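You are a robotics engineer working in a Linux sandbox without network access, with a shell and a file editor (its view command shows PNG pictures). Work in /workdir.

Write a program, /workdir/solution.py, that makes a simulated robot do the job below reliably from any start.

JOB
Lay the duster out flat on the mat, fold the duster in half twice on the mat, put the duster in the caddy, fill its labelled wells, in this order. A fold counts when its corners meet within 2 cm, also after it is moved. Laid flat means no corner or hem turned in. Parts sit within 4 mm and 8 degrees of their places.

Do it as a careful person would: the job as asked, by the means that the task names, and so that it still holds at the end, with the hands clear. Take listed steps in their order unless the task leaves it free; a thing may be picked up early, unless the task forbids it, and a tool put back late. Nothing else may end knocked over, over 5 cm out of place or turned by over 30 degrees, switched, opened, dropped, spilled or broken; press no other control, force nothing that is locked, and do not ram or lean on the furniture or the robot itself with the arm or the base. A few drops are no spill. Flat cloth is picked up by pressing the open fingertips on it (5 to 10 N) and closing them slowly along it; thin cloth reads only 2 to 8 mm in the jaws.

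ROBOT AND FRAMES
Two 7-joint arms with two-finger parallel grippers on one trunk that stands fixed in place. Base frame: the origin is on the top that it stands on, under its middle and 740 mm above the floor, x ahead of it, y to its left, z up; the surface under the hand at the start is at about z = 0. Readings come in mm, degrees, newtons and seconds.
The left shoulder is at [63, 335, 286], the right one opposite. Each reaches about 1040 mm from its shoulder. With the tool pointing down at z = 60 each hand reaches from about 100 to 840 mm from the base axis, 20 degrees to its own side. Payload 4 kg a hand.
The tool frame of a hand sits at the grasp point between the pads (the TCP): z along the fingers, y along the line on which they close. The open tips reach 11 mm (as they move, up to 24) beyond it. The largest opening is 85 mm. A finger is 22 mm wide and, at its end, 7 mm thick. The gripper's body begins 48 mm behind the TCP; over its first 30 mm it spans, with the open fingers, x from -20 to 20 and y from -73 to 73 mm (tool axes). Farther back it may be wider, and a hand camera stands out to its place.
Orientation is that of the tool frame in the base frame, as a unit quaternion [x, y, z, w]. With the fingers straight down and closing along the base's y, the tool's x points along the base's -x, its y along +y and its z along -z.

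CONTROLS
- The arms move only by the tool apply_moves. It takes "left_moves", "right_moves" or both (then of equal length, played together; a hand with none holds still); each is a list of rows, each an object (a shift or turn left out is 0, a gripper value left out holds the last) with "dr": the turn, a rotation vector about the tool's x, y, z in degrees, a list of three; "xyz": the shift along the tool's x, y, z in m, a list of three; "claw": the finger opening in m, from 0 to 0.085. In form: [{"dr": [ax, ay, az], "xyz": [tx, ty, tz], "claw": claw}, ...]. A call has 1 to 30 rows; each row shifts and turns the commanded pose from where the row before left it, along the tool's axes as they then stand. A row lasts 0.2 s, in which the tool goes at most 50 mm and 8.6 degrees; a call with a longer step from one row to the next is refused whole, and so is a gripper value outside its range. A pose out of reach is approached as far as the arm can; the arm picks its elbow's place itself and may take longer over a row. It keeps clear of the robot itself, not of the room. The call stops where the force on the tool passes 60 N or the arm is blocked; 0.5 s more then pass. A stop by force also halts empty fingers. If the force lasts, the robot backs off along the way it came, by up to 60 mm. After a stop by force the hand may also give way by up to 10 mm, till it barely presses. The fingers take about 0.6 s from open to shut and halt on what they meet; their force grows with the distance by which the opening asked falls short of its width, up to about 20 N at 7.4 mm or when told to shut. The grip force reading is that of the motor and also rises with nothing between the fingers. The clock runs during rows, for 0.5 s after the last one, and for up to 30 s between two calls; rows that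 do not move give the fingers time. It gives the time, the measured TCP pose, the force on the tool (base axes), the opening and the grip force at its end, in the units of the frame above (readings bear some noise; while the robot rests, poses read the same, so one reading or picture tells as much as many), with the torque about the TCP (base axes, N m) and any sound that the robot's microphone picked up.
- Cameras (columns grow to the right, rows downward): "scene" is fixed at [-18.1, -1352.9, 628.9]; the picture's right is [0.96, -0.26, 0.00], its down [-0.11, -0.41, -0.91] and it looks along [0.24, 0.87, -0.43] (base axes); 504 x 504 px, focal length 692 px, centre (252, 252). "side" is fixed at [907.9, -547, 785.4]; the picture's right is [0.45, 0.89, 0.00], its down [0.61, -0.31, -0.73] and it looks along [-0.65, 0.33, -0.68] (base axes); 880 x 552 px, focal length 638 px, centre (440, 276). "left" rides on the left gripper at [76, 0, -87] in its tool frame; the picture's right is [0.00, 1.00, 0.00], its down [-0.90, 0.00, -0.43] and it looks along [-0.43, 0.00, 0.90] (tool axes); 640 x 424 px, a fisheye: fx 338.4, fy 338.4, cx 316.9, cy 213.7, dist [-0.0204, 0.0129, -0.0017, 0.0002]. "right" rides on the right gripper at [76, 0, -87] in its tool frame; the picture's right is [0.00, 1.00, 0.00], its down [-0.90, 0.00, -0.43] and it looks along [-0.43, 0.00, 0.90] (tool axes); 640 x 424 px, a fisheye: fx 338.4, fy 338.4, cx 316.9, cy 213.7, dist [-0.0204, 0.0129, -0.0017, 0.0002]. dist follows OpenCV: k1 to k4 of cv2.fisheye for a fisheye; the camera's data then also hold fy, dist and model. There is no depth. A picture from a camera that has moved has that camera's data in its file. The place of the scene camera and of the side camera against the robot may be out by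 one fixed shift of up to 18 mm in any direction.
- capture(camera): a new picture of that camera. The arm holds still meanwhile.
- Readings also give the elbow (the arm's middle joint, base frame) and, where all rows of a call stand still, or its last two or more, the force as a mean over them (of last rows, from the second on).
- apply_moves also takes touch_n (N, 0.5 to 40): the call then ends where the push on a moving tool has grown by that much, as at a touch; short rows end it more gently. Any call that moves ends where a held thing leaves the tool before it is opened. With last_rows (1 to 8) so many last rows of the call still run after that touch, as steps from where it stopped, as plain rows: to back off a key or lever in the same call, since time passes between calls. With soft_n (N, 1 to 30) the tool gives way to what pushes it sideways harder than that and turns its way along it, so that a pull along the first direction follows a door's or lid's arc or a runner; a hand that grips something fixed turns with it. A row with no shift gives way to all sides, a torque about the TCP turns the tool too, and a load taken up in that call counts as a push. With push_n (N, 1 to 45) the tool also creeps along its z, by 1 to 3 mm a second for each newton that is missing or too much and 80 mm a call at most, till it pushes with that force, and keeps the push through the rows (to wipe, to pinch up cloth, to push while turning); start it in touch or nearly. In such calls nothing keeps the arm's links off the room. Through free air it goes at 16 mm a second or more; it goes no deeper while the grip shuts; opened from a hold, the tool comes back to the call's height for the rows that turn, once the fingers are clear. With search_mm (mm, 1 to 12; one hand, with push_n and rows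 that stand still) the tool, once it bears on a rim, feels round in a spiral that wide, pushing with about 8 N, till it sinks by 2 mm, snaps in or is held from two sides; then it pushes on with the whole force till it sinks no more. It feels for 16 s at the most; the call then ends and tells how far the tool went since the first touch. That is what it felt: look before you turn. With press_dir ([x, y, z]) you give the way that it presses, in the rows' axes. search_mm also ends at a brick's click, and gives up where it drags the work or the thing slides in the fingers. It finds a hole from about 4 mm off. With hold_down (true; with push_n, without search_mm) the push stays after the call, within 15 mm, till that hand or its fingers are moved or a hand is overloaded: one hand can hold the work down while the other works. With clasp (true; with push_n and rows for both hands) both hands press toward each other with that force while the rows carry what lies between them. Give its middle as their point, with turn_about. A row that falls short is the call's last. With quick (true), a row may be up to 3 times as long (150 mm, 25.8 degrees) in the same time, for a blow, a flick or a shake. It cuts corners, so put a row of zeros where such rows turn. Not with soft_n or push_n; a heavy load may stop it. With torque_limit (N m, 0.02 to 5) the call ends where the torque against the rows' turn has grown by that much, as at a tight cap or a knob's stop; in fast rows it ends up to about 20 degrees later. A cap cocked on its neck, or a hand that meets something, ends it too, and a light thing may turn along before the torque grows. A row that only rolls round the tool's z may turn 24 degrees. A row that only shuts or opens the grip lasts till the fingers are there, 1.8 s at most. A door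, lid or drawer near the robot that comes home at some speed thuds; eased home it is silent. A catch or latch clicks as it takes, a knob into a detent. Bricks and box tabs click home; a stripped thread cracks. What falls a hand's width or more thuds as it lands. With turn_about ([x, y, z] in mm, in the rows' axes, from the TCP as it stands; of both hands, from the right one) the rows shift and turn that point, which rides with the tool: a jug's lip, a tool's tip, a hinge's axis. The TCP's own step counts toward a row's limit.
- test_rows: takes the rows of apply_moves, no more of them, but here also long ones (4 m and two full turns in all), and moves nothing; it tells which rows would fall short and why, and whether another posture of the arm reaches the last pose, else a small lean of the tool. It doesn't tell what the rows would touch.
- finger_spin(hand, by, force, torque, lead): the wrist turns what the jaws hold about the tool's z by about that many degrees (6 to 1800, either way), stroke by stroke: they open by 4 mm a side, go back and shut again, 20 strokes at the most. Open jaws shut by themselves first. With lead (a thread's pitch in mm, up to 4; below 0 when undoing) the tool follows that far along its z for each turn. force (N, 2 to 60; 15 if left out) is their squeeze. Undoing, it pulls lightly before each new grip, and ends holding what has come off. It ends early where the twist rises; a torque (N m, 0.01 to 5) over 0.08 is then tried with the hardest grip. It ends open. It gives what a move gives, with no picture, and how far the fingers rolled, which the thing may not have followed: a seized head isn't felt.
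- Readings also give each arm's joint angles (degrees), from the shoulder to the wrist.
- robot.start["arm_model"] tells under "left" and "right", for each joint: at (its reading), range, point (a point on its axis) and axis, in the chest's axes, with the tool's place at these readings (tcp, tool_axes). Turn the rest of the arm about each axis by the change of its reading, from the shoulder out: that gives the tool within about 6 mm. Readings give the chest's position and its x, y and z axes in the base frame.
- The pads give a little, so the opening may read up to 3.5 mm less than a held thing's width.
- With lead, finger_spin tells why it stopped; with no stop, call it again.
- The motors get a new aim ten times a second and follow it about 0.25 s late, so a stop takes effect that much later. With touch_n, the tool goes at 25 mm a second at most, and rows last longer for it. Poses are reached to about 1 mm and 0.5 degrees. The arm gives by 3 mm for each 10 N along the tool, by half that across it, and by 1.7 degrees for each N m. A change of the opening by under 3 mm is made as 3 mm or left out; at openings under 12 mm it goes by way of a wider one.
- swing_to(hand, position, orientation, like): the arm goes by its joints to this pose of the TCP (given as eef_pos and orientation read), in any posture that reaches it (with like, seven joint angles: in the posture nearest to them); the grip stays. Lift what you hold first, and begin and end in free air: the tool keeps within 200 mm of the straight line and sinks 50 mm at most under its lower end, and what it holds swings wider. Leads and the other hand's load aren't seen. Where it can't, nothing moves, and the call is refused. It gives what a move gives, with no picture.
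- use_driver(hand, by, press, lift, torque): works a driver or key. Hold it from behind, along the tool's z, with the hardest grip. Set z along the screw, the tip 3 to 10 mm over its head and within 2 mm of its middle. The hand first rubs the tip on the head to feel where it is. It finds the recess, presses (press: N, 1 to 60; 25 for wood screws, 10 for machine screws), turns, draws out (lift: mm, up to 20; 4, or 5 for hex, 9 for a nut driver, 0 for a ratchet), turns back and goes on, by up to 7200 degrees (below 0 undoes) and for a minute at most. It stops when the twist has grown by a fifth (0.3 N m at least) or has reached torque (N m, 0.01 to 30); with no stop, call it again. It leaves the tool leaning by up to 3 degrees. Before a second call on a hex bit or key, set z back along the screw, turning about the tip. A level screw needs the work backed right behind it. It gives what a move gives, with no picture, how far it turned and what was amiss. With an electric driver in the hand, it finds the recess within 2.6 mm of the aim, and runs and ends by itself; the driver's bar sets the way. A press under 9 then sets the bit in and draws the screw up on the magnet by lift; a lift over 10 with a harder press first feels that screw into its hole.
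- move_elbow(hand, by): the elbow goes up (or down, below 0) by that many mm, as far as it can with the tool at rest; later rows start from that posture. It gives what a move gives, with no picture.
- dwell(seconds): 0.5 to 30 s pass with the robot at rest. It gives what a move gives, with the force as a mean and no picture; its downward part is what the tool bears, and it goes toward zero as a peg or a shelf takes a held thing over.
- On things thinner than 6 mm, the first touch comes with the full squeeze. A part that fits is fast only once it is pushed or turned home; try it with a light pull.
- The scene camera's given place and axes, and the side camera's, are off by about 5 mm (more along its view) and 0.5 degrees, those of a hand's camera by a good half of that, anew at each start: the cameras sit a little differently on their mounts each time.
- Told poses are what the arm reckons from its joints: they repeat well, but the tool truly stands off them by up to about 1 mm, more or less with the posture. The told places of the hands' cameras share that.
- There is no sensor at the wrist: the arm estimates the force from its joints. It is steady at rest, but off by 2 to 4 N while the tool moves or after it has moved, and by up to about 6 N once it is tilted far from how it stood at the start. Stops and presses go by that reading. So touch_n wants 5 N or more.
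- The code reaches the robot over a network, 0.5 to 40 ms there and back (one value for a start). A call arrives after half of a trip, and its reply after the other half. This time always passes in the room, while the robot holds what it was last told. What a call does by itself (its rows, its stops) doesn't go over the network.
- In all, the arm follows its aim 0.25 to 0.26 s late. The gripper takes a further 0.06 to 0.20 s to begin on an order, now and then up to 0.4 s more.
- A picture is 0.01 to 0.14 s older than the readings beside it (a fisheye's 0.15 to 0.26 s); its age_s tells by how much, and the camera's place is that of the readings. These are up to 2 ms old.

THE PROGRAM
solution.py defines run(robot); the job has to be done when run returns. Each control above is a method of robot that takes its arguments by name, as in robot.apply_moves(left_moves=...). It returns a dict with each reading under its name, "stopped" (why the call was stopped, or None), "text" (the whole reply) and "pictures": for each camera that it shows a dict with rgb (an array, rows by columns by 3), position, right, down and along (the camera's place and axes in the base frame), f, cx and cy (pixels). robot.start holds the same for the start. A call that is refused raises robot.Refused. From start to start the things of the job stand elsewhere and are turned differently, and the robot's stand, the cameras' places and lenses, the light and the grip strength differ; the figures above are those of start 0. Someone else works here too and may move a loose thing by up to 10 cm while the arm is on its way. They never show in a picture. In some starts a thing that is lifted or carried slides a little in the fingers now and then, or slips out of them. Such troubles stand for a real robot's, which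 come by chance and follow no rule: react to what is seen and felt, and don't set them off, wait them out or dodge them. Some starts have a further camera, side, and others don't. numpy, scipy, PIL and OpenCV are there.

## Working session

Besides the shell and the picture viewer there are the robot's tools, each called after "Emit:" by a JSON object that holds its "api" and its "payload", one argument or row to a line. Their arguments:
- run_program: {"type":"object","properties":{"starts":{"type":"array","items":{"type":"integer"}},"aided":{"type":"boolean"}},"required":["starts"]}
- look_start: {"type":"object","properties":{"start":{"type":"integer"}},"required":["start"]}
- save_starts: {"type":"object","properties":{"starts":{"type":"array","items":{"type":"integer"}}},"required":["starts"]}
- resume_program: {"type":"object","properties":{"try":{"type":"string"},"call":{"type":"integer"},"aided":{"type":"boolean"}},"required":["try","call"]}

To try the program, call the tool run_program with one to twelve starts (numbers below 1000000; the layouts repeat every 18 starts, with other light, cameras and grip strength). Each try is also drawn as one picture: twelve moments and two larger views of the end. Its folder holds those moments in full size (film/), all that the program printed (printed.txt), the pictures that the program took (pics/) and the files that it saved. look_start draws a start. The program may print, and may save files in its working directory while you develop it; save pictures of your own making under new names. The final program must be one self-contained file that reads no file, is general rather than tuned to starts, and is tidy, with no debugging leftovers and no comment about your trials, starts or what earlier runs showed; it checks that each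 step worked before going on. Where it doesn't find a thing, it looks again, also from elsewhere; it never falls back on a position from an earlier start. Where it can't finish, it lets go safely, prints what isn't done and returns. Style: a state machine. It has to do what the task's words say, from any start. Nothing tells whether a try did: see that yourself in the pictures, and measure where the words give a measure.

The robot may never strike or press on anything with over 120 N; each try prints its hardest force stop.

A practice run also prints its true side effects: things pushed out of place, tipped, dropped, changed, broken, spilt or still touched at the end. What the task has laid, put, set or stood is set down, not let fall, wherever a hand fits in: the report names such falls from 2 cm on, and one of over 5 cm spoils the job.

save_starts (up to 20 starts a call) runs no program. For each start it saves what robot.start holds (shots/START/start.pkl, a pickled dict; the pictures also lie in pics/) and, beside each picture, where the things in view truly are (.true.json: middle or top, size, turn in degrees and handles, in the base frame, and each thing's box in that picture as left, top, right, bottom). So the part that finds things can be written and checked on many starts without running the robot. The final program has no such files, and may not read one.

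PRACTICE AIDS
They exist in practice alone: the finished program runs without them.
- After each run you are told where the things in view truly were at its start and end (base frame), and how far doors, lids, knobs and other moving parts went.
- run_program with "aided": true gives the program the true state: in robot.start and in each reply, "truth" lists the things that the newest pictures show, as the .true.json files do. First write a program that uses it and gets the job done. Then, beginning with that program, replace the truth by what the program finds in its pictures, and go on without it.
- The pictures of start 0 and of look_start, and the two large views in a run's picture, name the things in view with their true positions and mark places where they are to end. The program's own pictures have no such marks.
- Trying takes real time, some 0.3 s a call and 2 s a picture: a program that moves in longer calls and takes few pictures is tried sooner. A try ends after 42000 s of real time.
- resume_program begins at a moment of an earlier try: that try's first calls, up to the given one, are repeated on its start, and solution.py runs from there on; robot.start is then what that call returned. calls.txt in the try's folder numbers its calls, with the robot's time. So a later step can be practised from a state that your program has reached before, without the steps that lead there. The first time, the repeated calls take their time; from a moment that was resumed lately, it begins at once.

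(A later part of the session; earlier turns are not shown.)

```bash
cd /workdir && wc -l src/*.py && cat build.py && cat k1.py && cat b2.sh
```

```text
   109 src/harness.py
   352 src/p1_core.py
   288 src/p2_view.py
   223 src/p3_items.py
   118 src/p4_cloth.py
   387 src/p5_job.py
   478 src/p6_states.py
  1955 total
import sys,glob,os,pickle,re
# usage: build.py final | dev [harness] [state.pkl]
parts=''.join(open(f).read().rstrip('\n')+'\n\n\n' for f in sorted(glob.glob('/workdir/src/p*.py'))).rstrip('\n')+'\n'
open('/workdir/main.py','w').write(parts)
if sys.argv[1]=='final': out=parts
else:
    out=parts+'\n\n'+open('/workdir/src/harness.py').read()
    st=open(sys.argv[3],'rb').read() if len(sys.argv)>3 else None
    out+=f'\nSTATE={st!r}\n'
    if len(sys.argv)>2 and sys.argv[2]!='-': out+=open(sys.argv[2]).read()
open('/workdir/solution.py','w').write(out)
compile(out,'solution.py','exec')
# stress: tip items over with the hand, let the program stand them up again; then fill the wells
@guarded
def run(robot):
    job,state=make(robot); arms=job.arms
    rng=np.random.default_rng(int(abs(robot.start['right_joint angles'][0]*100+robot.start['pictures']['right']['rgb'].sum()))%100000)
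    def go(state,until,most=14):
        for _ in range(most):
            try: state=getattr(job,state)()
            except Trouble as t: state='recover'
            if state=='choose': state=job.choose()
            if state in until: return state
        raise SystemError('stuck')
    def tip():
        for name in rng.permutation([n for n in('oil','grease','brush') if n not in job.filled]):
            foot=job.places[name][0]; it=ITEMS[name]
            for h in rng.uniform(0,360,30):
                d=along(h); end=foot+d*130
                if not(-120<end[1]<380 and end[0]<640): continue
                a=by_tips(foot-d*(it.width/2+18)+UP*(min(it.height,80)-12),down(h if abs(wrap(h-45))<90 else h+180))
                b=(a[0]+d*45,a[1])
                if job.can_be_at(a,name,5) and job.can_be_at(b,name,5):
                    log(f'## tip {name} {h:.0f}')
                    arms.move(right=[(*s,0) for s in arms.route('right',(at(a[0],HOVER),a[1]))]); arms.go(right=a); arms.go(right=b,step=8)
                    arms.go(right=(at(b[0],HOVER+30),None)); return
    go('survey',('park',)); tip(); go('recover',('spread',),24)
    for _ in range(2): tip(); go('recover',('spread',))
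    job.stage=STOWED; job.heap=lambda:56.0
    for _ in range(4):
        tip(); n=len(job.filled); s=go('recover',('fill',))
        for _ in range(5):
            if len(job.filled)==n: s=go(s,('fill','check'))
    log('== end ok',job.filled)
python build.py dev - && sed -i 's/^STOP=None; FIRST=None; NOREC=True/STOP="lay_anew"; FIRST=None; NOREC=False/' solution.py
```

```bash
cd /workdir && cat src/p1_core.py
```

```text
"""Lay the duster flat, fold it twice, put it in the caddy and fill the caddy's wells.

Lengths are in mm and angles in degrees.  Once the mat has been found, places are given in the
mat's frame: the origin is its middle, u runs along an edge toward the caddy, v to the left of
that, z up.  Headings count from u toward v.
"""
import collections
import contextlib
import dataclasses
import functools
import itertools
import math
import re

import cv2
import numpy as np
from scipy import ndimage, optimize
from scipy.spatial.transform import Rotation

UP = np.array([0.0, 0.0, 1.0])
HANDS = ("left", "right")
CAMERA = np.array([76.0, 0.0, -87.0])      # a hand camera in its tool frame
WRIST = 310.0                              # from the TCP back to the wrist
MAT_TOP = 2.0
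CLOTH = 360.0                              # the duster's side
WALL = 438.0                               # the hands stay at lower v than this


class Trouble(Exception):
    """A step did not go as it should."""


# ---------------------------------------------------------------- geometry

def along(heading):
    """The level unit vector with this heading."""
    return np.array([math.cos(math.radians(heading)), math.sin(math.radians(heading)), 0.0])


def heading_of(vector):
    return math.degrees(math.atan2(vector[1], vector[0]))


def wrap(angle, period=360.0):
    return (angle + period / 2) % period - period / 2


def at(point, z):
    """The point moved to height z."""
    return np.array([point[0], point[1], z], float)


def span(a, b):
    """The level distance between two points."""
    return math.hypot(a[0] - b[0], a[1] - b[1])


def tip_over(toward, angle):
    return Rotation.from_rotvec(along(toward + 90) * math.radians(angle))


def down(camera, lean=0.0, toward=None):
    """Fingers down, the camera on the side given by a heading, the wrist leaning to another."""
    upright = Rotation.from_euler("z", camera + 180, degrees=True) * Rotation.from_quat([0, 1, 0, 0])
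    return tip_over(camera if toward is None else toward, lean) * upright


def attitude(rot):
    """The camera's heading, and the lean as a rotation vector in axes turned by that heading."""
    fingers = rot.apply(UP)
    lean = tip_over(heading_of(-fingers), math.degrees(math.atan2(span(fingers, UP), -fingers[2])))
    camera = heading_of((lean.inv() * rot).apply([1, 0, 0]))
    return camera, Rotation.from_euler("z", -camera, degrees=True).apply(lean.as_rotvec())


def by_tips(tips, rot, gap=0.0):
    """The pose that has the lowest edge of the fingertips at a point."""
    beyond = math.sqrt(57.5 ** 2 - (gap / 2 - 5.5) ** 2) - 33
    tcp = np.asarray(tips, float) - rot.apply(UP) * beyond + UP * 11 * abs(rot.apply([1, 0, 0])[2])
    return tcp, rot


def by_camera(place, rot):
    """The pose that has the hand's camera at a point."""
    return np.asarray(place, float) - rot.apply(CAMERA), rot


class Frame:
    """A level frame, given in the base frame."""

    def __init__(self, origin=(0, 0, 0), heading=0.0):
        self.origin = at(origin, 0)
        self.turn = Rotation.from_euler("z", heading, degrees=True)

    def to_base(self, point):
        return self.origin + self.turn.apply(np.asarray(point, float))

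    def from_base(self, point):
        return self.turn.inv().apply(np.asarray(point, float) - self.origin)


# ---------------------------------------------------------------- arms

class Chain:
    """The joints of one arm, in the base frame."""

    def __init__(self, model, chest):
        self.zero = np.array(model["at"])
        self.limits = np.array(model["range"])
        self.points = np.array(model["point"]) + chest
        self.axes = np.array(model["axis"]) / np.linalg.norm(model["axis"], axis=1)[:, None]
        self.tcp = np.array(model["tcp"]) + chest
        self.tool = Rotation.from_matrix(np.array(model["tool_axes"]).T).as_matrix()

    def forward(self, angles):
        rot, shift, points, axes = np.eye(3), np.zeros(3), [], []
        for point, axis, angle in zip(self.points, self.axes, angles - self.zero):
            points.append(rot @ point + shift)
            axes.append(rot @ axis)
            turn = cv2.Rodrigues(axes[-1] * math.radians(angle))[0]
            rot, shift = turn @ rot, turn @ (shift - points[-1]) + points[-1]
        return rot @ self.tcp + shift, rot @ self.tool, np.array(points), np.array(axes)

    def solve(self, place, rot):
        """Joint angles with the elbow up, and by how much they miss the pose."""
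        out = heading_of(place - rot.apply(UP) * WRIST - self.points[0])
        sign = np.sign(self.axes[0][2])
        angles = np.array([sign * out, 20, 0, 100, 0, 60, -sign * wrap(out - heading_of(rot.apply([1, 0, 0])))])
        goal = rot.as_matrix()
        for _ in range(60):
            tcp, tool, points, axes = self.forward(angles)
            miss = np.r_[place - tcp, 300 * cv2.Rodrigues(goal @ tool.T)[0].ravel()]
            jacobian = np.vstack([np.cross(axes, tcp - points).T, 300 * axes.T])
            inverse = jacobian.T @ np.linalg.inv(jacobian @ jacobian.T + 100 * np.eye(6))
            elbow_up = np.array([0, 0, -0.5 * math.radians(angles[2]), 0, 0, 0, 0])
            change = inverse @ miss + elbow_up - inverse @ (jacobian @ elbow_up)
            change *= min(1.0, 0.4 / max(np.abs(change).max(), 1e-9))
            angles = np.clip(angles + np.degrees(change), self.limits[:, 0], self.limits[:, 1])
            if np.abs(change).max() < 1e-3:
                break
        return angles, np.linalg.norm(miss)


class Arms:
    """Both arms, moved by poses in the work frame."""

    def __init__(self, robot):
        self.robot = robot
        self.now = robot.start
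        self.frame = Frame()
        chest = np.array(robot.start["chest position"])
        self.chains = {hand: Chain(robot.start["arm_model"][hand], chest) for hand in HANDS}

    def pose(self, hand):
        return (self.frame.from_base(self.now[hand + "_eef_pos"]),
                self.frame.turn.inv() * Rotation.from_quat(self.now[hand + "_orientation"]))

    def place(self, hand):
        return self.pose(hand)[0]

    def tips(self, hand):
        """Where the tips of a shut hand are."""
        place, rot = self.pose(hand)
        return place + rot.apply(UP) * 24

    def gap(self, hand):
        return self.now[hand + "_finger_gap"]

    def force(self, hand):
        return self.frame.turn.inv().apply(self.now[hand + "_wrist_force"])

    def foot(self, hand):
        return at(self.frame.from_base(self.chains[hand].points[0]), 0)

    def posture(self, hand, pose):
        return self.chains[hand].solve(self.frame.to_base(pose[0]), self.frame.turn * pose[1])

    def call(self, name, **arguments):
        try:
            self.now = getattr(self.robot, name)(**arguments)
        except self.robot.Refused as refusal:
            raise Trouble(f"a move was refused: {refusal}") from refusal
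        return self.now["stopped"]

    def between(self, hand, start, end):
        """The way from one pose to another, as a function of 0 to 1, rolling as the wrist allows."""
        (camera0, lean0), (camera1, lean1) = attitude(start[1]), attitude(end[1])
        out0, out1 = (heading_of(p - rot.apply(UP) * WRIST - self.foot(hand)) for p, rot in (start, end))
        roll = wrap(out1 - out0) + wrap(camera1 - out1) - wrap(camera0 - out0)
        if abs(wrap(roll)) < 60:
            roll = wrap(roll)

        def pose(share):
            camera = camera0 + roll * share
            lean = Rotation.from_euler("z", camera, degrees=True).apply(lean0 + (lean1 - lean0) * share)
            return start[0] + (end[0] - start[0]) * share, Rotation.from_rotvec(lean) * down(camera)
        return pose

    def move(self, step=45.0, rest=0, slack=12.0, again=True, **arguments):
        """Take the hands through lists of (place, rotation[, gap]); None keeps what was.

        Returns True where a touch that was asked for ended the move.
        """
        ways = {hand: arguments.pop(hand) for hand in HANDS if hand in arguments}
        ends = {hand: self.pose(hand) for hand in ways}
        rows, trails = {hand: [] for hand in ways}, {hand: [] for hand in ways}
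        for stage in zip(*ways.values()):
            legs, count = {}, 1
            for hand, (place, rot, *gap) in zip(ways, stage):
                start = ends[hand]
                ends[hand] = (start[0] if place is None else np.asarray(place, float),
                              start[1] if rot is None else rot)
                leg = self.between(hand, start, ends[hand])
                rate = max((leg(s)[1].inv() * leg(s + 0.01)[1]).magnitude() for s in (0, 0.5, 0.99)) * 100
                count = max(count, math.ceil(np.linalg.norm(ends[hand][0] - start[0]) / step),
                            math.ceil(math.degrees(rate) / 8.2))
                legs[hand] = leg, {"claw": gap[0] / 1000} if gap else {}
            for hand, (leg, claw) in legs.items():
                poses = [leg(i / count) for i in range(count + 1)]
                trails[hand] += poses[:-1]
                rows[hand] += [{"xyz": (rot0.inv().apply(place1 - place0) / 1000).tolist(),
                                "dr": (rot0.inv() * rot1).as_rotvec(degrees=True).tolist(), **claw}
                               for (place0, rot0), (place1, rot1) in zip(poses, poses[1:])]
        rows = {hand: some + [{}] * rest for hand, some in rows.items()}
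        for first in range(0, len(next(iter(rows.values()))), 30):
            part = {hand + "_moves": some[first:first + 30] for hand, some in rows.items()}
            stopped = self.call("apply_moves", **part, **arguments)
            if stopped and "as much as was asked" in stopped:
                return True
            if stopped and "left the tool" in stopped and min(map(self.gap, ways)) > 20:
                return self.go(step=step, rest=rest, slack=slack, **ends, **arguments)
            if stopped and "blocked" in stopped and again:
                row = max(0, first + int(re.search(r"row (\d+)|$", stopped)[1] or 0) - 5)
                self.go(again=False, slack=60, **{hand: trail[:row + 1][-1] for hand, trail in trails.items()})
            if stopped:
                raise Trouble(f"a move was stopped: {stopped}")
        for hand, (place, rot) in ends.items():
            reached, turned = self.pose(hand)
            if np.linalg.norm(reached - place) > slack or (turned.inv() * rot).magnitude() > 0.15:
                if again:
                    return self.go(step=step, rest=rest, slack=slack, again=False, **ends, **arguments)
                raise Trouble("a move fell short of its pose")
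        return False

    def go(self, **arguments):
        """Like move, with one pose for a hand."""
        return self.move(**{key: [value] if key in HANDS else value for key, value in arguments.items()})

    def shift(self, **arguments):
        """Like go, with a shift for a hand."""
        return self.go(**{key: (self.place(key) + value, None) if key in HANDS else value
                          for key, value in arguments.items()})

    def jaws(self, **gaps):
        """Set the openings, and wait till the fingers stand."""
        self.go(**{hand: (None, None, gap) for hand, gap in gaps.items()}, rest=1)
        self.await_fingers(gaps)

    def await_fingers(self, gaps):
        for _ in range(3):
            before = {hand: self.gap(hand) for hand in gaps}
            if all(abs(before[hand] - gap) < 4 for hand, gap in gaps.items()):
                break
            self.call("dwell", seconds=0.5)
            if all(abs(before[hand] - self.gap(hand)) < 0.5 for hand in gaps):
                break

    def pinch(self, hands, opening, push=6.0, inward=None):
        """Press the open fingertips on cloth and shut them slowly.

        With inward, the hand follows so that only the outer finger slides, in that direction.
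        """
        gaps = [opening, *np.arange(opening - 5.5, 11.9, -5.5), 0.0]
        arguments = {}
        for hand in hands:
            to_tool = self.pose(hand)[1].inv()
            follow = np.zeros(3) if inward is None else to_tool.apply(inward) / 2000
            closing = [{"claw": gap / 1000, "xyz": (follow * (wider - gap)).tolist()}
                       for wider, gap in zip(gaps, gaps[1:])]
            arguments[hand + "_moves"] = [{}] * 3 + closing + [{}] * 3
            if len(hands) == 1:
                arguments["press_dir"] = to_tool.apply(-UP).tolist()
        stopped = self.call("apply_moves", push_n=push, **arguments)
        if stopped:
            raise Trouble(f"a pinch was stopped: {stopped}")

    def drag(self, **shifts):
        """Press the fingertips on cloth and draw it along by a shift for each hand."""
        count = int(max(map(np.linalg.norm, shifts.values())) / 6) + 1
        steps = {hand: self.pose(hand)[1].inv().apply(shift) / count / 1000 for hand, shift in shifts.items()}
        rows = {hand + "_moves": [{}] * 6 + [{"xyz": step.tolist()}] * count + [{}] for hand, step in steps.items()}
        stopped = self.call("apply_moves", push_n=6.5, **rows)
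        if stopped:
            raise Trouble(f"a stroke was stopped: {stopped}")

    def settle(self, hand):
        """Sink the last few mm, till the hand or what it holds bears lightly on something."""
        downward = self.pose(hand)[1].inv().apply(-UP).tolist()
        self.call("apply_moves", **{hand + "_moves": [{}] * 8}, push_n=5, press_dir=downward)

    def swing(self, hand, pose):
        """Go to a pose by the joints, into the posture with the elbow up."""
        stopped = self.call("swing_to", hand=hand, position=self.frame.to_base(pose[0]).tolist(),
                            orientation=(self.frame.turn * pose[1]).as_quat().tolist(),
                            like=self.posture(hand, pose)[0].tolist())
        if stopped:
            raise Trouble(f"a swing was stopped: {stopped}")

    def stations(self, hand, start, end):
        """Poses a short way apart, from one pose to another."""
        count = max(np.linalg.norm(end[0] - start[0]) / 80, (start[1].inv() * end[1]).magnitude() / 0.25)
        return [self.between(hand, start, end)(share) for share in np.linspace(0, 1, int(count) + 2)]

    def can_tilt(self, hand, start, end):
        """Whether the arm gets from one pose to another with its elbow up and without a jump."""
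        poses = self.stations(hand, start, end)
        return (all(self.reaches(hand, pose) for pose in poses[1:])
                and np.abs(np.diff([self.posture(hand, pose)[0] for pose in poses], axis=0)).max() < 40)

    def tilt(self, hand, pose):
        """Go to a pose by short swings; in rows the elbow would sink on the way."""
        for station in self.stations(hand, self.pose(hand), pose)[1:]:
            self.swing(hand, station)

    def raise_elbow(self, hand, allowed=45):
        """Bring an elbow that has sunk to one side back up, in free air."""
        if abs(self.now[hand + "_joint angles"][2]) > allowed:
            self.swing(hand, self.pose(hand))

    def reaches(self, hand, pose):
        """Whether the arm has this pose well within its range."""
        chain = self.chains[hand]
        wrist = self.frame.to_base(pose[0] - pose[1].apply(UP) * WRIST)
        if not 262 < np.linalg.norm(wrist - chain.points[1]) < 722:
            return False
        angles, miss = self.posture(hand, pose)
        room = np.minimum(angles - chain.limits[:, 0], chain.limits[:, 1] - angles)
        return miss < 3 and bool(np.all(room > [5, 5, 5, 2, 5, 8, 18]))

    def route(self, hand, pose):
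        """The poses by which a raised hand gets to another: straight, or by way of upright ones at an easy reach."""
        start = self.pose(hand)
        way = [self.between(hand, start, pose)(share) for share in (0.1, 0.3, 0.5, 0.7, 0.9)]
        wrists = np.array([place - rot.apply(UP) * WRIST for place, rot in way])
        shoulder = self.frame.from_base(self.chains[hand].points[1])
        if np.linalg.norm(wrists - shoulder, axis=1).max() < 724 and wrists[:, 1].max() < WALL - 63:
            return [pose]
        stations = []
        for place, rot in (start, pose):
            inward = along(heading_of(shoulder - place)) * np.clip(span(shoulder, place) - 480, 0, 130)
            stations.append((place + inward, down(attitude(rot)[0])))
        return [*stations, pose]
```

```bash
cd /workdir && cat src/p5_job.py
```

```text
# ---------------------------------------------------------------- looking round

HOVER = 155.0                                  # a TCP height at which a hand clears all the items
LEFT_ASIDE = [-70, 270, 300], down(0), 85      # where the left hand waits
HEAPED, RUMPLED, OPEN, FLAT, HALVED, QUARTERED, STOWED = range(7)


class Bench:
    """What is known of the things on the bench, and the ways to look at them."""

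    def __init__(self, robot):
        self.arms = Arms(robot)
        self.mount = np.zeros(6)
        self.white = np.ones(3)
        self.caddy = None
        self.places = {}            # each item's foot and axis
        self.doubts = 0             # how many looks in a row have shown an item at another place
        self.filled = []            # the items that stand in their wells
        self.stage = HEAPED         # how far the duster has got
        self.shape = None           # the duster as last seen
        self.lead = 45.0            # the heading of the folded duster's closed corner

    def view(self, picture=None):
        picture = picture or self.arms.robot.capture(camera="right")["pictures"]["right"]
        return View(picture, self.arms.frame, self.mount, self.white)

    def view_from(self, pose, left=None):
        """Take the right hand, open, to a pose and look; the left one may go to a pose meanwhile."""
        way = [(*station, 85) for station in self.arms.route("right", pose)]
        self.arms.move(right=way, rest=1, slack=40, **({"left": [left] * len(way)} if left else {}))
        self.arms.raise_elbow("right")
        return self.view()

    def overhead(self, middle, height):
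        """The pose from which the picture is centred on a place and the fingers hide little."""
        return by_camera(at(middle, height), down(90, -13))

    def ground(self, points):
        """The height of what a thing rests on at these places."""
        in_tray = np.abs(self.caddy.local(points)[..., :2]).max(-1) < Caddy.TRAY
        return np.where(in_tray, self.heap() - 8, np.where(self.caddy.distance(points) < 0, Caddy.TOP, 0.0))

    def heap(self):
        return {HEAPED: 56.0, STOWED: 22.0}.get(self.stage, 12.0)

    def first_look(self):
        """Find the caddy, learn from its wells how the camera sits, and give the pictures taken."""
        arms = self.arms
        aside = heading_of(arms.place("left") - arms.foot("left")) - 8
        parked = at(arms.foot("left") + along(aside) * 300, 330), down(aside)
        view, out = self.view(), heading_of(arms.place("right") - arms.foot("right"))
        for turn, reach in ((0, 560), (30, 500), (-25, 500), (15, 400)):
            if find_wells(view):
                break
            view = self.view_from((at(arms.foot("right") + along(out + turn) * reach, 300), down(out + turn)),
                                  left=parked)
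        wells = find_wells(view)
        if not wells:
            raise Trouble("the caddy was not found")
        caddy = Caddy.through(wells)
        row = caddy.place(0, Caddy.ROW)
        out = heading_of(row - arms.foot("right"))
        ahead = out + wrap(caddy.heading - out, 180)
        pictures = [view.picture]
        for turn, height in ((-90, 150), (10, 300), (90, 150)):
            arms.go(right=(at(row, height), down(ahead + turn)), left=parked, rest=1)
            pictures.append(self.view().picture)
        self.mount, misfit = calibrate(pictures, arms.frame)
        wells = find_wells(self.view(pictures[-1]))
        if misfit > 0.8 or not wells:
            raise Trouble("the pictures of the wells do not agree")
        self.white = table_colour([self.view(picture) for picture in pictures[1:]], Caddy.through(wells))
        return pictures

    def find_frame(self, wells_picture):
        """Find the mat and work in its frame from now on; give the picture that showed it."""
        arms = self.arms
        caddy = Caddy.through(find_wells(self.view(wells_picture)))
        toward = heading_of(caddy.middle)
        for ahead, left, height in ((270, 60, 470), (230, 110, 520), (330, 20, 520)):
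            lookout = along(toward) * ahead + along(toward + 90) * left
            view = self.view_from(by_camera(at(lookout, height), down(toward + 90, -13)))
            mat = find_mat(view)
            if mat:
                toward = heading_of(caddy.middle - mat[0])
                arms.frame = Frame(mat[0], toward + wrap(mat[1] - toward, 90))
                self.caddy = Caddy.through(find_wells(self.view(wells_picture)))
                return view.picture
        raise Trouble("the mat was not found")

    def check_caddy(self, view):
        """Make sure from a view, or from others, where the caddy stands; True if it has not moved."""
        empty = [name for name in Caddy.WELLS if name not in self.filled]

        def in_place(view):
            wells = trace_wells(view, self.caddy)
            return sum(span(wells[name], self.caddy.well(name)) < 5 for name in empty if name in wells)

        for side in (None, 0, 70, -70):
            if side is not None:
                view = self.view_from(self.overhead(self.caddy.place(side - 30, 130), 320))
            wells = {name: place for name, place in find_wells(view, 2).items() if name in empty}
            found = Caddy.through(wells) if len(wells) > 1 else None
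            if in_place(view) >= min(2, len(empty)):
                self.caddy = found if len(wells) > 2 else self.caddy
                return True
            if found and abs(wrap(found.heading - self.caddy.heading)) < 45:
                for name in self.filled:
                    self.places[name] = at(found.well(name), Caddy.FLOOR), UP
                self.caddy = found
                return False
        raise Trouble("the caddy was not found")

    def find_items(self, views):
        """Find the items that are not in their wells, from more sides where the views leave doubt."""
        lookouts = [by_camera([470, 0, 340], down(10, 8)), by_camera([420, 150, 360], down(-60, 5)),
                    self.overhead([220, 60], 470), by_camera([560, 200, 330], down(20, 0)),
                    by_camera([330, -60, 330], down(70, 0))]
        missing = {name: [] for name in ITEMS if name not in self.filled}
        for count, lookout in enumerate(lookouts):
            views.append(self.view_from(lookout))
            for name in list(missing) if len(views) > 2 else ():
                foot, axis, score, lead = find_item(views[-3:], ITEMS[name], np.array([330.0, 80, 0]), 360, self.ground)
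                agreeing = sum(span(foot, guess) < 10 for guess in missing[name])
                missing[name].append(foot)
                if score > 0.33 - 0.05 * agreeing and lead > 0.1 - 0.03 * count:
                    self.places[name] = foot, axis
                    del missing[name]
            if not missing:
                return
        raise Trouble(f"the {min(missing)} was not found")


# ---------------------------------------------------------------- moving the items

SPOTS = [np.array([u, v, 0.0]) for u in range(638, 220, -24) for v in range(-70, 380, 24)]

# Ways to move a lying item: how far behind its middle and above its top the fingertips begin, their lean, their travel.
NUDGES = (40, -18, 0, 70), (7, 4, 0, 42), (15, 8, 40, 34), (11, 8, 40, 22), (7, 8, 40, 12)


def in_the_way(foot):
    """Whether a thing at this place would hinder the work with the duster."""
    return foot[0] < 335 or foot[1] < 250


def upright_pose(hold, foot, camera):
    """The hand's pose in which an item, held so, stands on a place."""
    rot = down(camera, math.degrees(math.atan2(-hold[1][0], -hold[1][2])))
    return foot - rot.apply(hold[0]), rot


class Porter(Bench):
    """Takes the items with the right hand, carries them and stands them down.

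    A hold is an item's foot and axis in the tool frame.
    """

    def posts(self, but):
        """What a hand has to keep clear of, as upright posts; but names the item that it works on."""
        posts = [(self.arms.foot("right"), 55, 340), (self.arms.frame.from_base([0, 0, 0]), 80, 900)]
        if but:
            posts.append((at(LEFT_ASIDE[0], 0), 150, 900))
        for name, (foot, axis) in self.places.items():
            item = ITEMS[name]
            if name != but and axis[2] > 0.7:
                posts.append((foot, item.width / 2, foot[2] + item.height + 2))
            elif name != but:
                posts += [(foot + axis * item.height * share, item.width / 2 + 4, foot[2] + item.width / 2)
                          for share in (0.1, 0.37, 0.63, 0.9)]
        return posts

    def room_at(self, pose, name, gap, hold=None):
        """How much room the right hand has at a pose, with the item in it if a hold is given."""
        hand = pose[0] + pose[1].apply(hand_points(round(gap)))
        load = [pose[0] + pose[1].apply(item_points(ITEMS[name], *hold))] if hold else []
        return min(room(np.vstack([hand, *load]), self.posts(name), self.caddy, self.heap()), hand[:, 2].min() + 14)

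    def can_be_at(self, pose, name, least, gap=None):
        """Whether the hand, open for an item or to a gap, has this much room at a pose and gets there from above."""
        return (self.room_at(pose, name, ITEMS[name].width + 20 if gap is None else gap) > least
                and all(self.arms.reaches("right", (place, pose[1])) for place in (pose[0], at(pose[0], HOVER))))

    def grasps(self, name, for_well):
        """The ways to take an item, as (cost, pose)."""
        item, (foot, axis) = ITEMS[name], self.places[name]
        out = heading_of(foot - self.arms.foot("right"))
        if axis[2] > 0.7:
            best = self.caddy.heading + 20 if for_well else out
            return [(0.12 * lean + 0.02 * abs(wrap(out + turn - best)),
                     (foot + UP * item.grip, down(out + turn, lean)))
                    for lean in ((0,) if for_well else (0, 10, 20, 28, 36)) for turn in range(-135, 136, 15)]
        choices = []
        for lean, bank, side, share in itertools.product(range(-24, 45, 8), (0, -12, 12), (0, 180), (0.53, 0.68, 0.33)):
            rot = tip_over(heading_of(axis) + 90, bank) * down(heading_of(axis) + side, lean, heading_of(axis))
            middle = foot + axis * min(item.height * share, item.grip)
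            floor = foot[2] - item.width / 2 + 3 + (item.width / 2 + 14) * abs(rot.apply([0, 1, 0])[2])
            back = max(0.0, (by_tips(at(middle, floor), rot, item.width)[0][2] - middle[2]) / -rot.apply(UP)[2])
            cost = 0.2 * abs(lean - 28) + 0.3 * abs(bank) + side / 30 + 30 * abs(share - 0.53)
            choices.append((cost, (middle - rot.apply(UP) * back, rot)))
        return choices

    def grasp_pose(self, name, least, for_well=False):
        gap = ITEMS[name].width + 20
        choices = [(cost - min(self.room_at(pose, name, gap), 16), pose) for cost, pose in self.grasps(name, for_well)]
        return next((pose for _, pose in sorted(choices, key=lambda choice: choice[0])
                     if self.can_be_at(pose, name, least)), None)

    def free_spots(self, name):
        """Places where an item can stand, the best first."""
        others = self.posts(name)
        here = self.arms.place("right")
        free = [spot for spot in SPOTS if self.caddy.distance(spot) > 62
                and all(span(spot, foot) > radius + 52 for foot, radius, _ in others)]
        if self.stage == STOWED:
            return sorted(free, key=lambda spot: span(spot, here))
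        return sorted(free, key=lambda spot: span(spot, here) + 2000 if in_the_way(spot)
                      else 2 * abs(spot[1] - min(310, 560 - spot[0] / 2)) - spot[0] + 400 * (spot[0] > 600 or spot[1] > 330))

    def spot_pose(self, name, hold):
        """A pose in which the held item stands on a free place, or failing that lies there easy to take."""
        arms = self.arms
        start = arms.pose("right")
        camera = attitude(start[1])[0]
        turns = sorted(range(-180, 180, 15), key=abs)
        spots = self.free_spots(name)
        standing = (upright_pose(hold, spot, camera + turn) for spot in spots for turn in turns)
        roomy = sorted(spots, key=lambda spot: 0.1 * spot[0] - room(at(spot, 50)[None], self.posts(name), self.caddy, 50))
        headings = (heading_of(roomy[0] - arms.foot("right")) + side for side in (100, -100, 130, -130))
        yaws = [Rotation.from_euler("z", heading - heading_of(start[1].apply(hold[1])), degrees=True)
                for heading in headings]
        lying = ((at(spot, ITEMS[name].width / 2) - (yaw * start[1]).apply(hold[0] + hold[1] * 50), yaw * start[1])
                 for spot in roomy for yaw in yaws)
        for pose in itertools.chain(standing, lying):
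            if (self.room_at(pose, name, ITEMS[name].width, hold) > 12 and self.can_be_at(pose, name, 8)
                    and arms.can_tilt("right", *((at(place, 70), rot) for place, rot in (start, pose)))):
                return pose
        raise Trouble(f"there is no free place for the {name}")

    def sight(self, name, grasp):
        """Look at an item from above the pose to take it in; True if it is where it was thought to be."""
        item, (foot, axis) = ITEMS[name], self.places[name]
        above = at(grasp[0], HOVER + foot[2]), grasp[1]
        aside = above[0] + at(grasp[1].apply([50, 0, 0]), 0), grasp[1]
        roomy = self.room_at(aside, name, 85) > 10 and self.arms.reaches("right", aside)
        find = find_standing if axis[2] > 0.7 else find_lying
        middle = foot + axis * item.height / 2
        *place, score = find([self.view_from(aside if roomy else above)], item, middle, 110, self.ground)
        in_place = span(place[0], foot) < 9 and place[1] @ axis > 0.98
        if score < (0.12 if in_place else 0.22):
            raise Trouble(f"the {name} is not where it was")
        self.places[name] = tuple(place)
        self.doubts = 0 if in_place else self.doubts + 1
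        return in_place

    def roll_clear(self, name):
        """Push or roll a fallen item, with the fingertips, away from what it leans on or what keeps the hand off it."""
        arms, item, (foot, axis) = self.arms, ITEMS[name], self.places[name]
        way = max((along(heading_of(axis) + turn) for turn in (90, -90)),
                  key=lambda way: room(item_points(item, foot + way * 25, axis), self.posts(name), self.caddy, 0))
        for (behind, above, bank, travel), side, lean in itertools.product(NUDGES, (0, 180), (0, 15, -15)):
            camera = heading_of(axis if bank else way) + side
            place, rot = by_tips(foot + axis * item.height * 0.45 - way * behind + UP * (item.width / 2 + above),
                                 tip_over(heading_of(way), bank) * down(camera, lean, heading_of(axis)))
            if axis[2] < 0.7 and self.can_be_at((place, rot), name, -7 if bank else 0, gap=0):
                arms.move(right=[(*station, 0) for station in arms.route("right", (at(place, HOVER), rot))])
                arms.go(right=(place, rot), step=10, touch_n=12)
                if above > 0:
                    arms.settle("right")
                arms.shift(right=way * travel, step=4)
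                arms.go(right=(at(arms.place("right"), HOVER), None))
                return
        raise Trouble(f"the {name} cannot be reached")

    def take(self, name, pose):
        """Lower the hand round an item, grip it and give the hold."""
        arms, item = self.arms, ITEMS[name]
        above = at(pose[0], HOVER + self.places[name][0][2]), pose[1]
        arms.move(right=[(*station, item.width + 20) for station in arms.route("right", above)])
        free = arms.force("right")[2]
        if arms.go(right=pose, step=10, touch_n=15) or arms.force("right")[2] > free + 7:
            raise Trouble(f"the hand met something at the {name}")
        arms.go(right=pose)
        arms.go(right=(None, None, 0), rest=1)
        foot, axis = self.places[name]
        place, rot = arms.pose("right")
        flat = np.array([1, 0, 1])
        hold = rot.inv().apply(foot - place) * flat, unit(rot.inv().apply(axis) * flat)
        return self.check_hold(name, hold)[0]

    def check_hold(self, name, hold):
        """Look how the item sits in the fingers; give the hold, whether it is as it was, and the view."""
        if abs(self.arms.gap("right") - ITEMS[name].width) > 5:
            raise Trouble(f"the {name} is not in the hand")
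        view = self.view()
        seen = find_held(view, ITEMS[name], self.arms.pose("right"), hold)
        same = np.linalg.norm(seen[0] - hold[0]) < 4 and seen[1] @ hold[1] > math.cos(math.radians(4))
        return hold if same else seen, same, view

    def carry(self, name, hold, end):
        """Carry the held item to a little above a pose, as low as the things on the way allow."""
        arms, item = self.arms, ITEMS[name]
        start = arms.pose("right")
        base = max(start[0][2], end[0][2]) + 18
        tilting = end[1].apply(hold[1])[2] - start[1].apply(hold[1])[2] > 0.5
        bends = [np.array([u, v, 0.0]) for u in (230, 290, 360, 450) for v in (0, 120, 220, 290) if not tilting]

        def length(bend):
            return span(start[0], bend) + span(bend, end[0])

        heights = (0, 24), (0, 10), (24, 10), (60, 10), (110, 10)
        for (lift, margin), bend in itertools.product(heights, [None, *sorted(bends, key=length)[:9]]):
            way = [(at(place, base + lift), rot) for place, rot in (start, end)]
            if bend is not None:
                turned = arms.between("right", *way)(span(start[0], bend) / length(bend))[1]
                way.insert(1, (at(bend, base + lift), turned))
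            least = min(margin, *(self.room_at(pose, name, item.width, hold) - 1 for pose in (way[0], way[-1])))
            if all(self.room_at(arms.between("right", *leg)(share), name, item.width, hold) > least
                   for leg in zip(way, way[1:]) for share in np.linspace(0, 1, 14)):
                break
        if tilting:
            arms.go(right=way.pop(0), step=22)
            arms.tilt("right", way.pop())
        arms.move(right=[*way, (end[0] + UP * 18, end[1])], step=22, rest=1)

    def let_go(self, name):
        arms = self.arms
        arms.go(right=(None, None, ITEMS[name].width + 18), rest=1)
        arms.go(right=(at(arms.place("right"), HOVER), None), step=30)

    def stand_down(self, name, hold):
        """Stand the held item on a free place."""
        arms = self.arms
        start, pose = arms.pose("right"), self.spot_pose(name, hold)
        self.carry(name, hold, pose)
        spot, upright = pose[0] + pose[1].apply(hold[0]), pose[1].apply(hold[1])[2] > 0.7
        for _ in range(3):
            hold, same, _ = self.check_hold(name, hold)
            if same or not upright:
                break
            pose = upright_pose(hold, spot, attitude(pose[1])[0])
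            arms.move(right=[(arms.place("right") + UP * 8, None), (pose[0] + UP * 12, pose[1])], step=15, rest=1)
        if not arms.go(right=(pose[0] + UP, pose[1]), step=5, touch_n=12):
            arms.settle("right")
        place, rot = arms.pose("right")
        self.places[name] = place + rot.apply(hold[0]), UP if upright else rot.apply(hold[1])
        self.let_go(name)
        if upright and start[1].apply(hold[1])[2] < 0.5:
            arms.tilt("right", (at(start[0], HOVER), start[1]))

    def beside_well(self, name, hold):
        """A pose on the table with room for the held item, from which its well is seen."""
        caddy, width = self.caddy, ITEMS[name].width
        shifts = sorted(itertools.product(range(-90, 31, 15), range(-10, 51, 15)), key=np.linalg.norm)
        poses = [upright_pose(hold, caddy.place(Caddy.WELLS[name][0] + ahead, Caddy.ROW + 50 + width / 2 + left),
                              caddy.heading) for ahead, left in shifts]
        return max(poses, key=lambda pose: min(self.room_at((pose[0] + UP * 18, pose[1]), name, width, hold), 13))

    def insert(self, name, hold):
        """Stand the held item in its well; False if it has slid in the fingers on the way."""
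        arms, caddy = self.arms, self.caddy
        self.carry(name, hold, self.beside_well(name, hold))
        hold, same, view = self.check_hold(name, hold)
        well = trace_disc(view, caddy.well(name), Caddy.WELLS[name][1])
        if not same or well is None:
            self.stand_down(name, hold)
            return False
        place, rot = upright_pose(hold, well, caddy.heading)
        arms.move(right=[(at(arms.place("right"), place[2] + 14), rot), (place + UP * 14, rot)], step=15, rest=1)
        hold, same, _ = self.check_hold(name, hold)
        if not same:
            self.stand_down(name, hold)
            return False
        for height in (7, 4):
            arms.go(right=(place + UP * height, rot))
        seated = place[2] - Caddy.TOP + Caddy.FLOOR
        for _ in range(2):
            arms.go(right=(at(place, seated - 2), rot), step=4, touch_n=8)
            if arms.place("right")[2] > seated + 8:
                arms.call("apply_moves", right_moves=[{}] * 3, push_n=9, search_mm=5)
            if arms.place("right")[2] < seated + 8:
                self.places[name] = at(well, Caddy.FLOOR), UP
                self.let_go(name)
                return True
            arms.go(right=(place + UP * 5, rot))
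        self.stand_down(name, self.check_hold(name, hold)[0])
        return False
```

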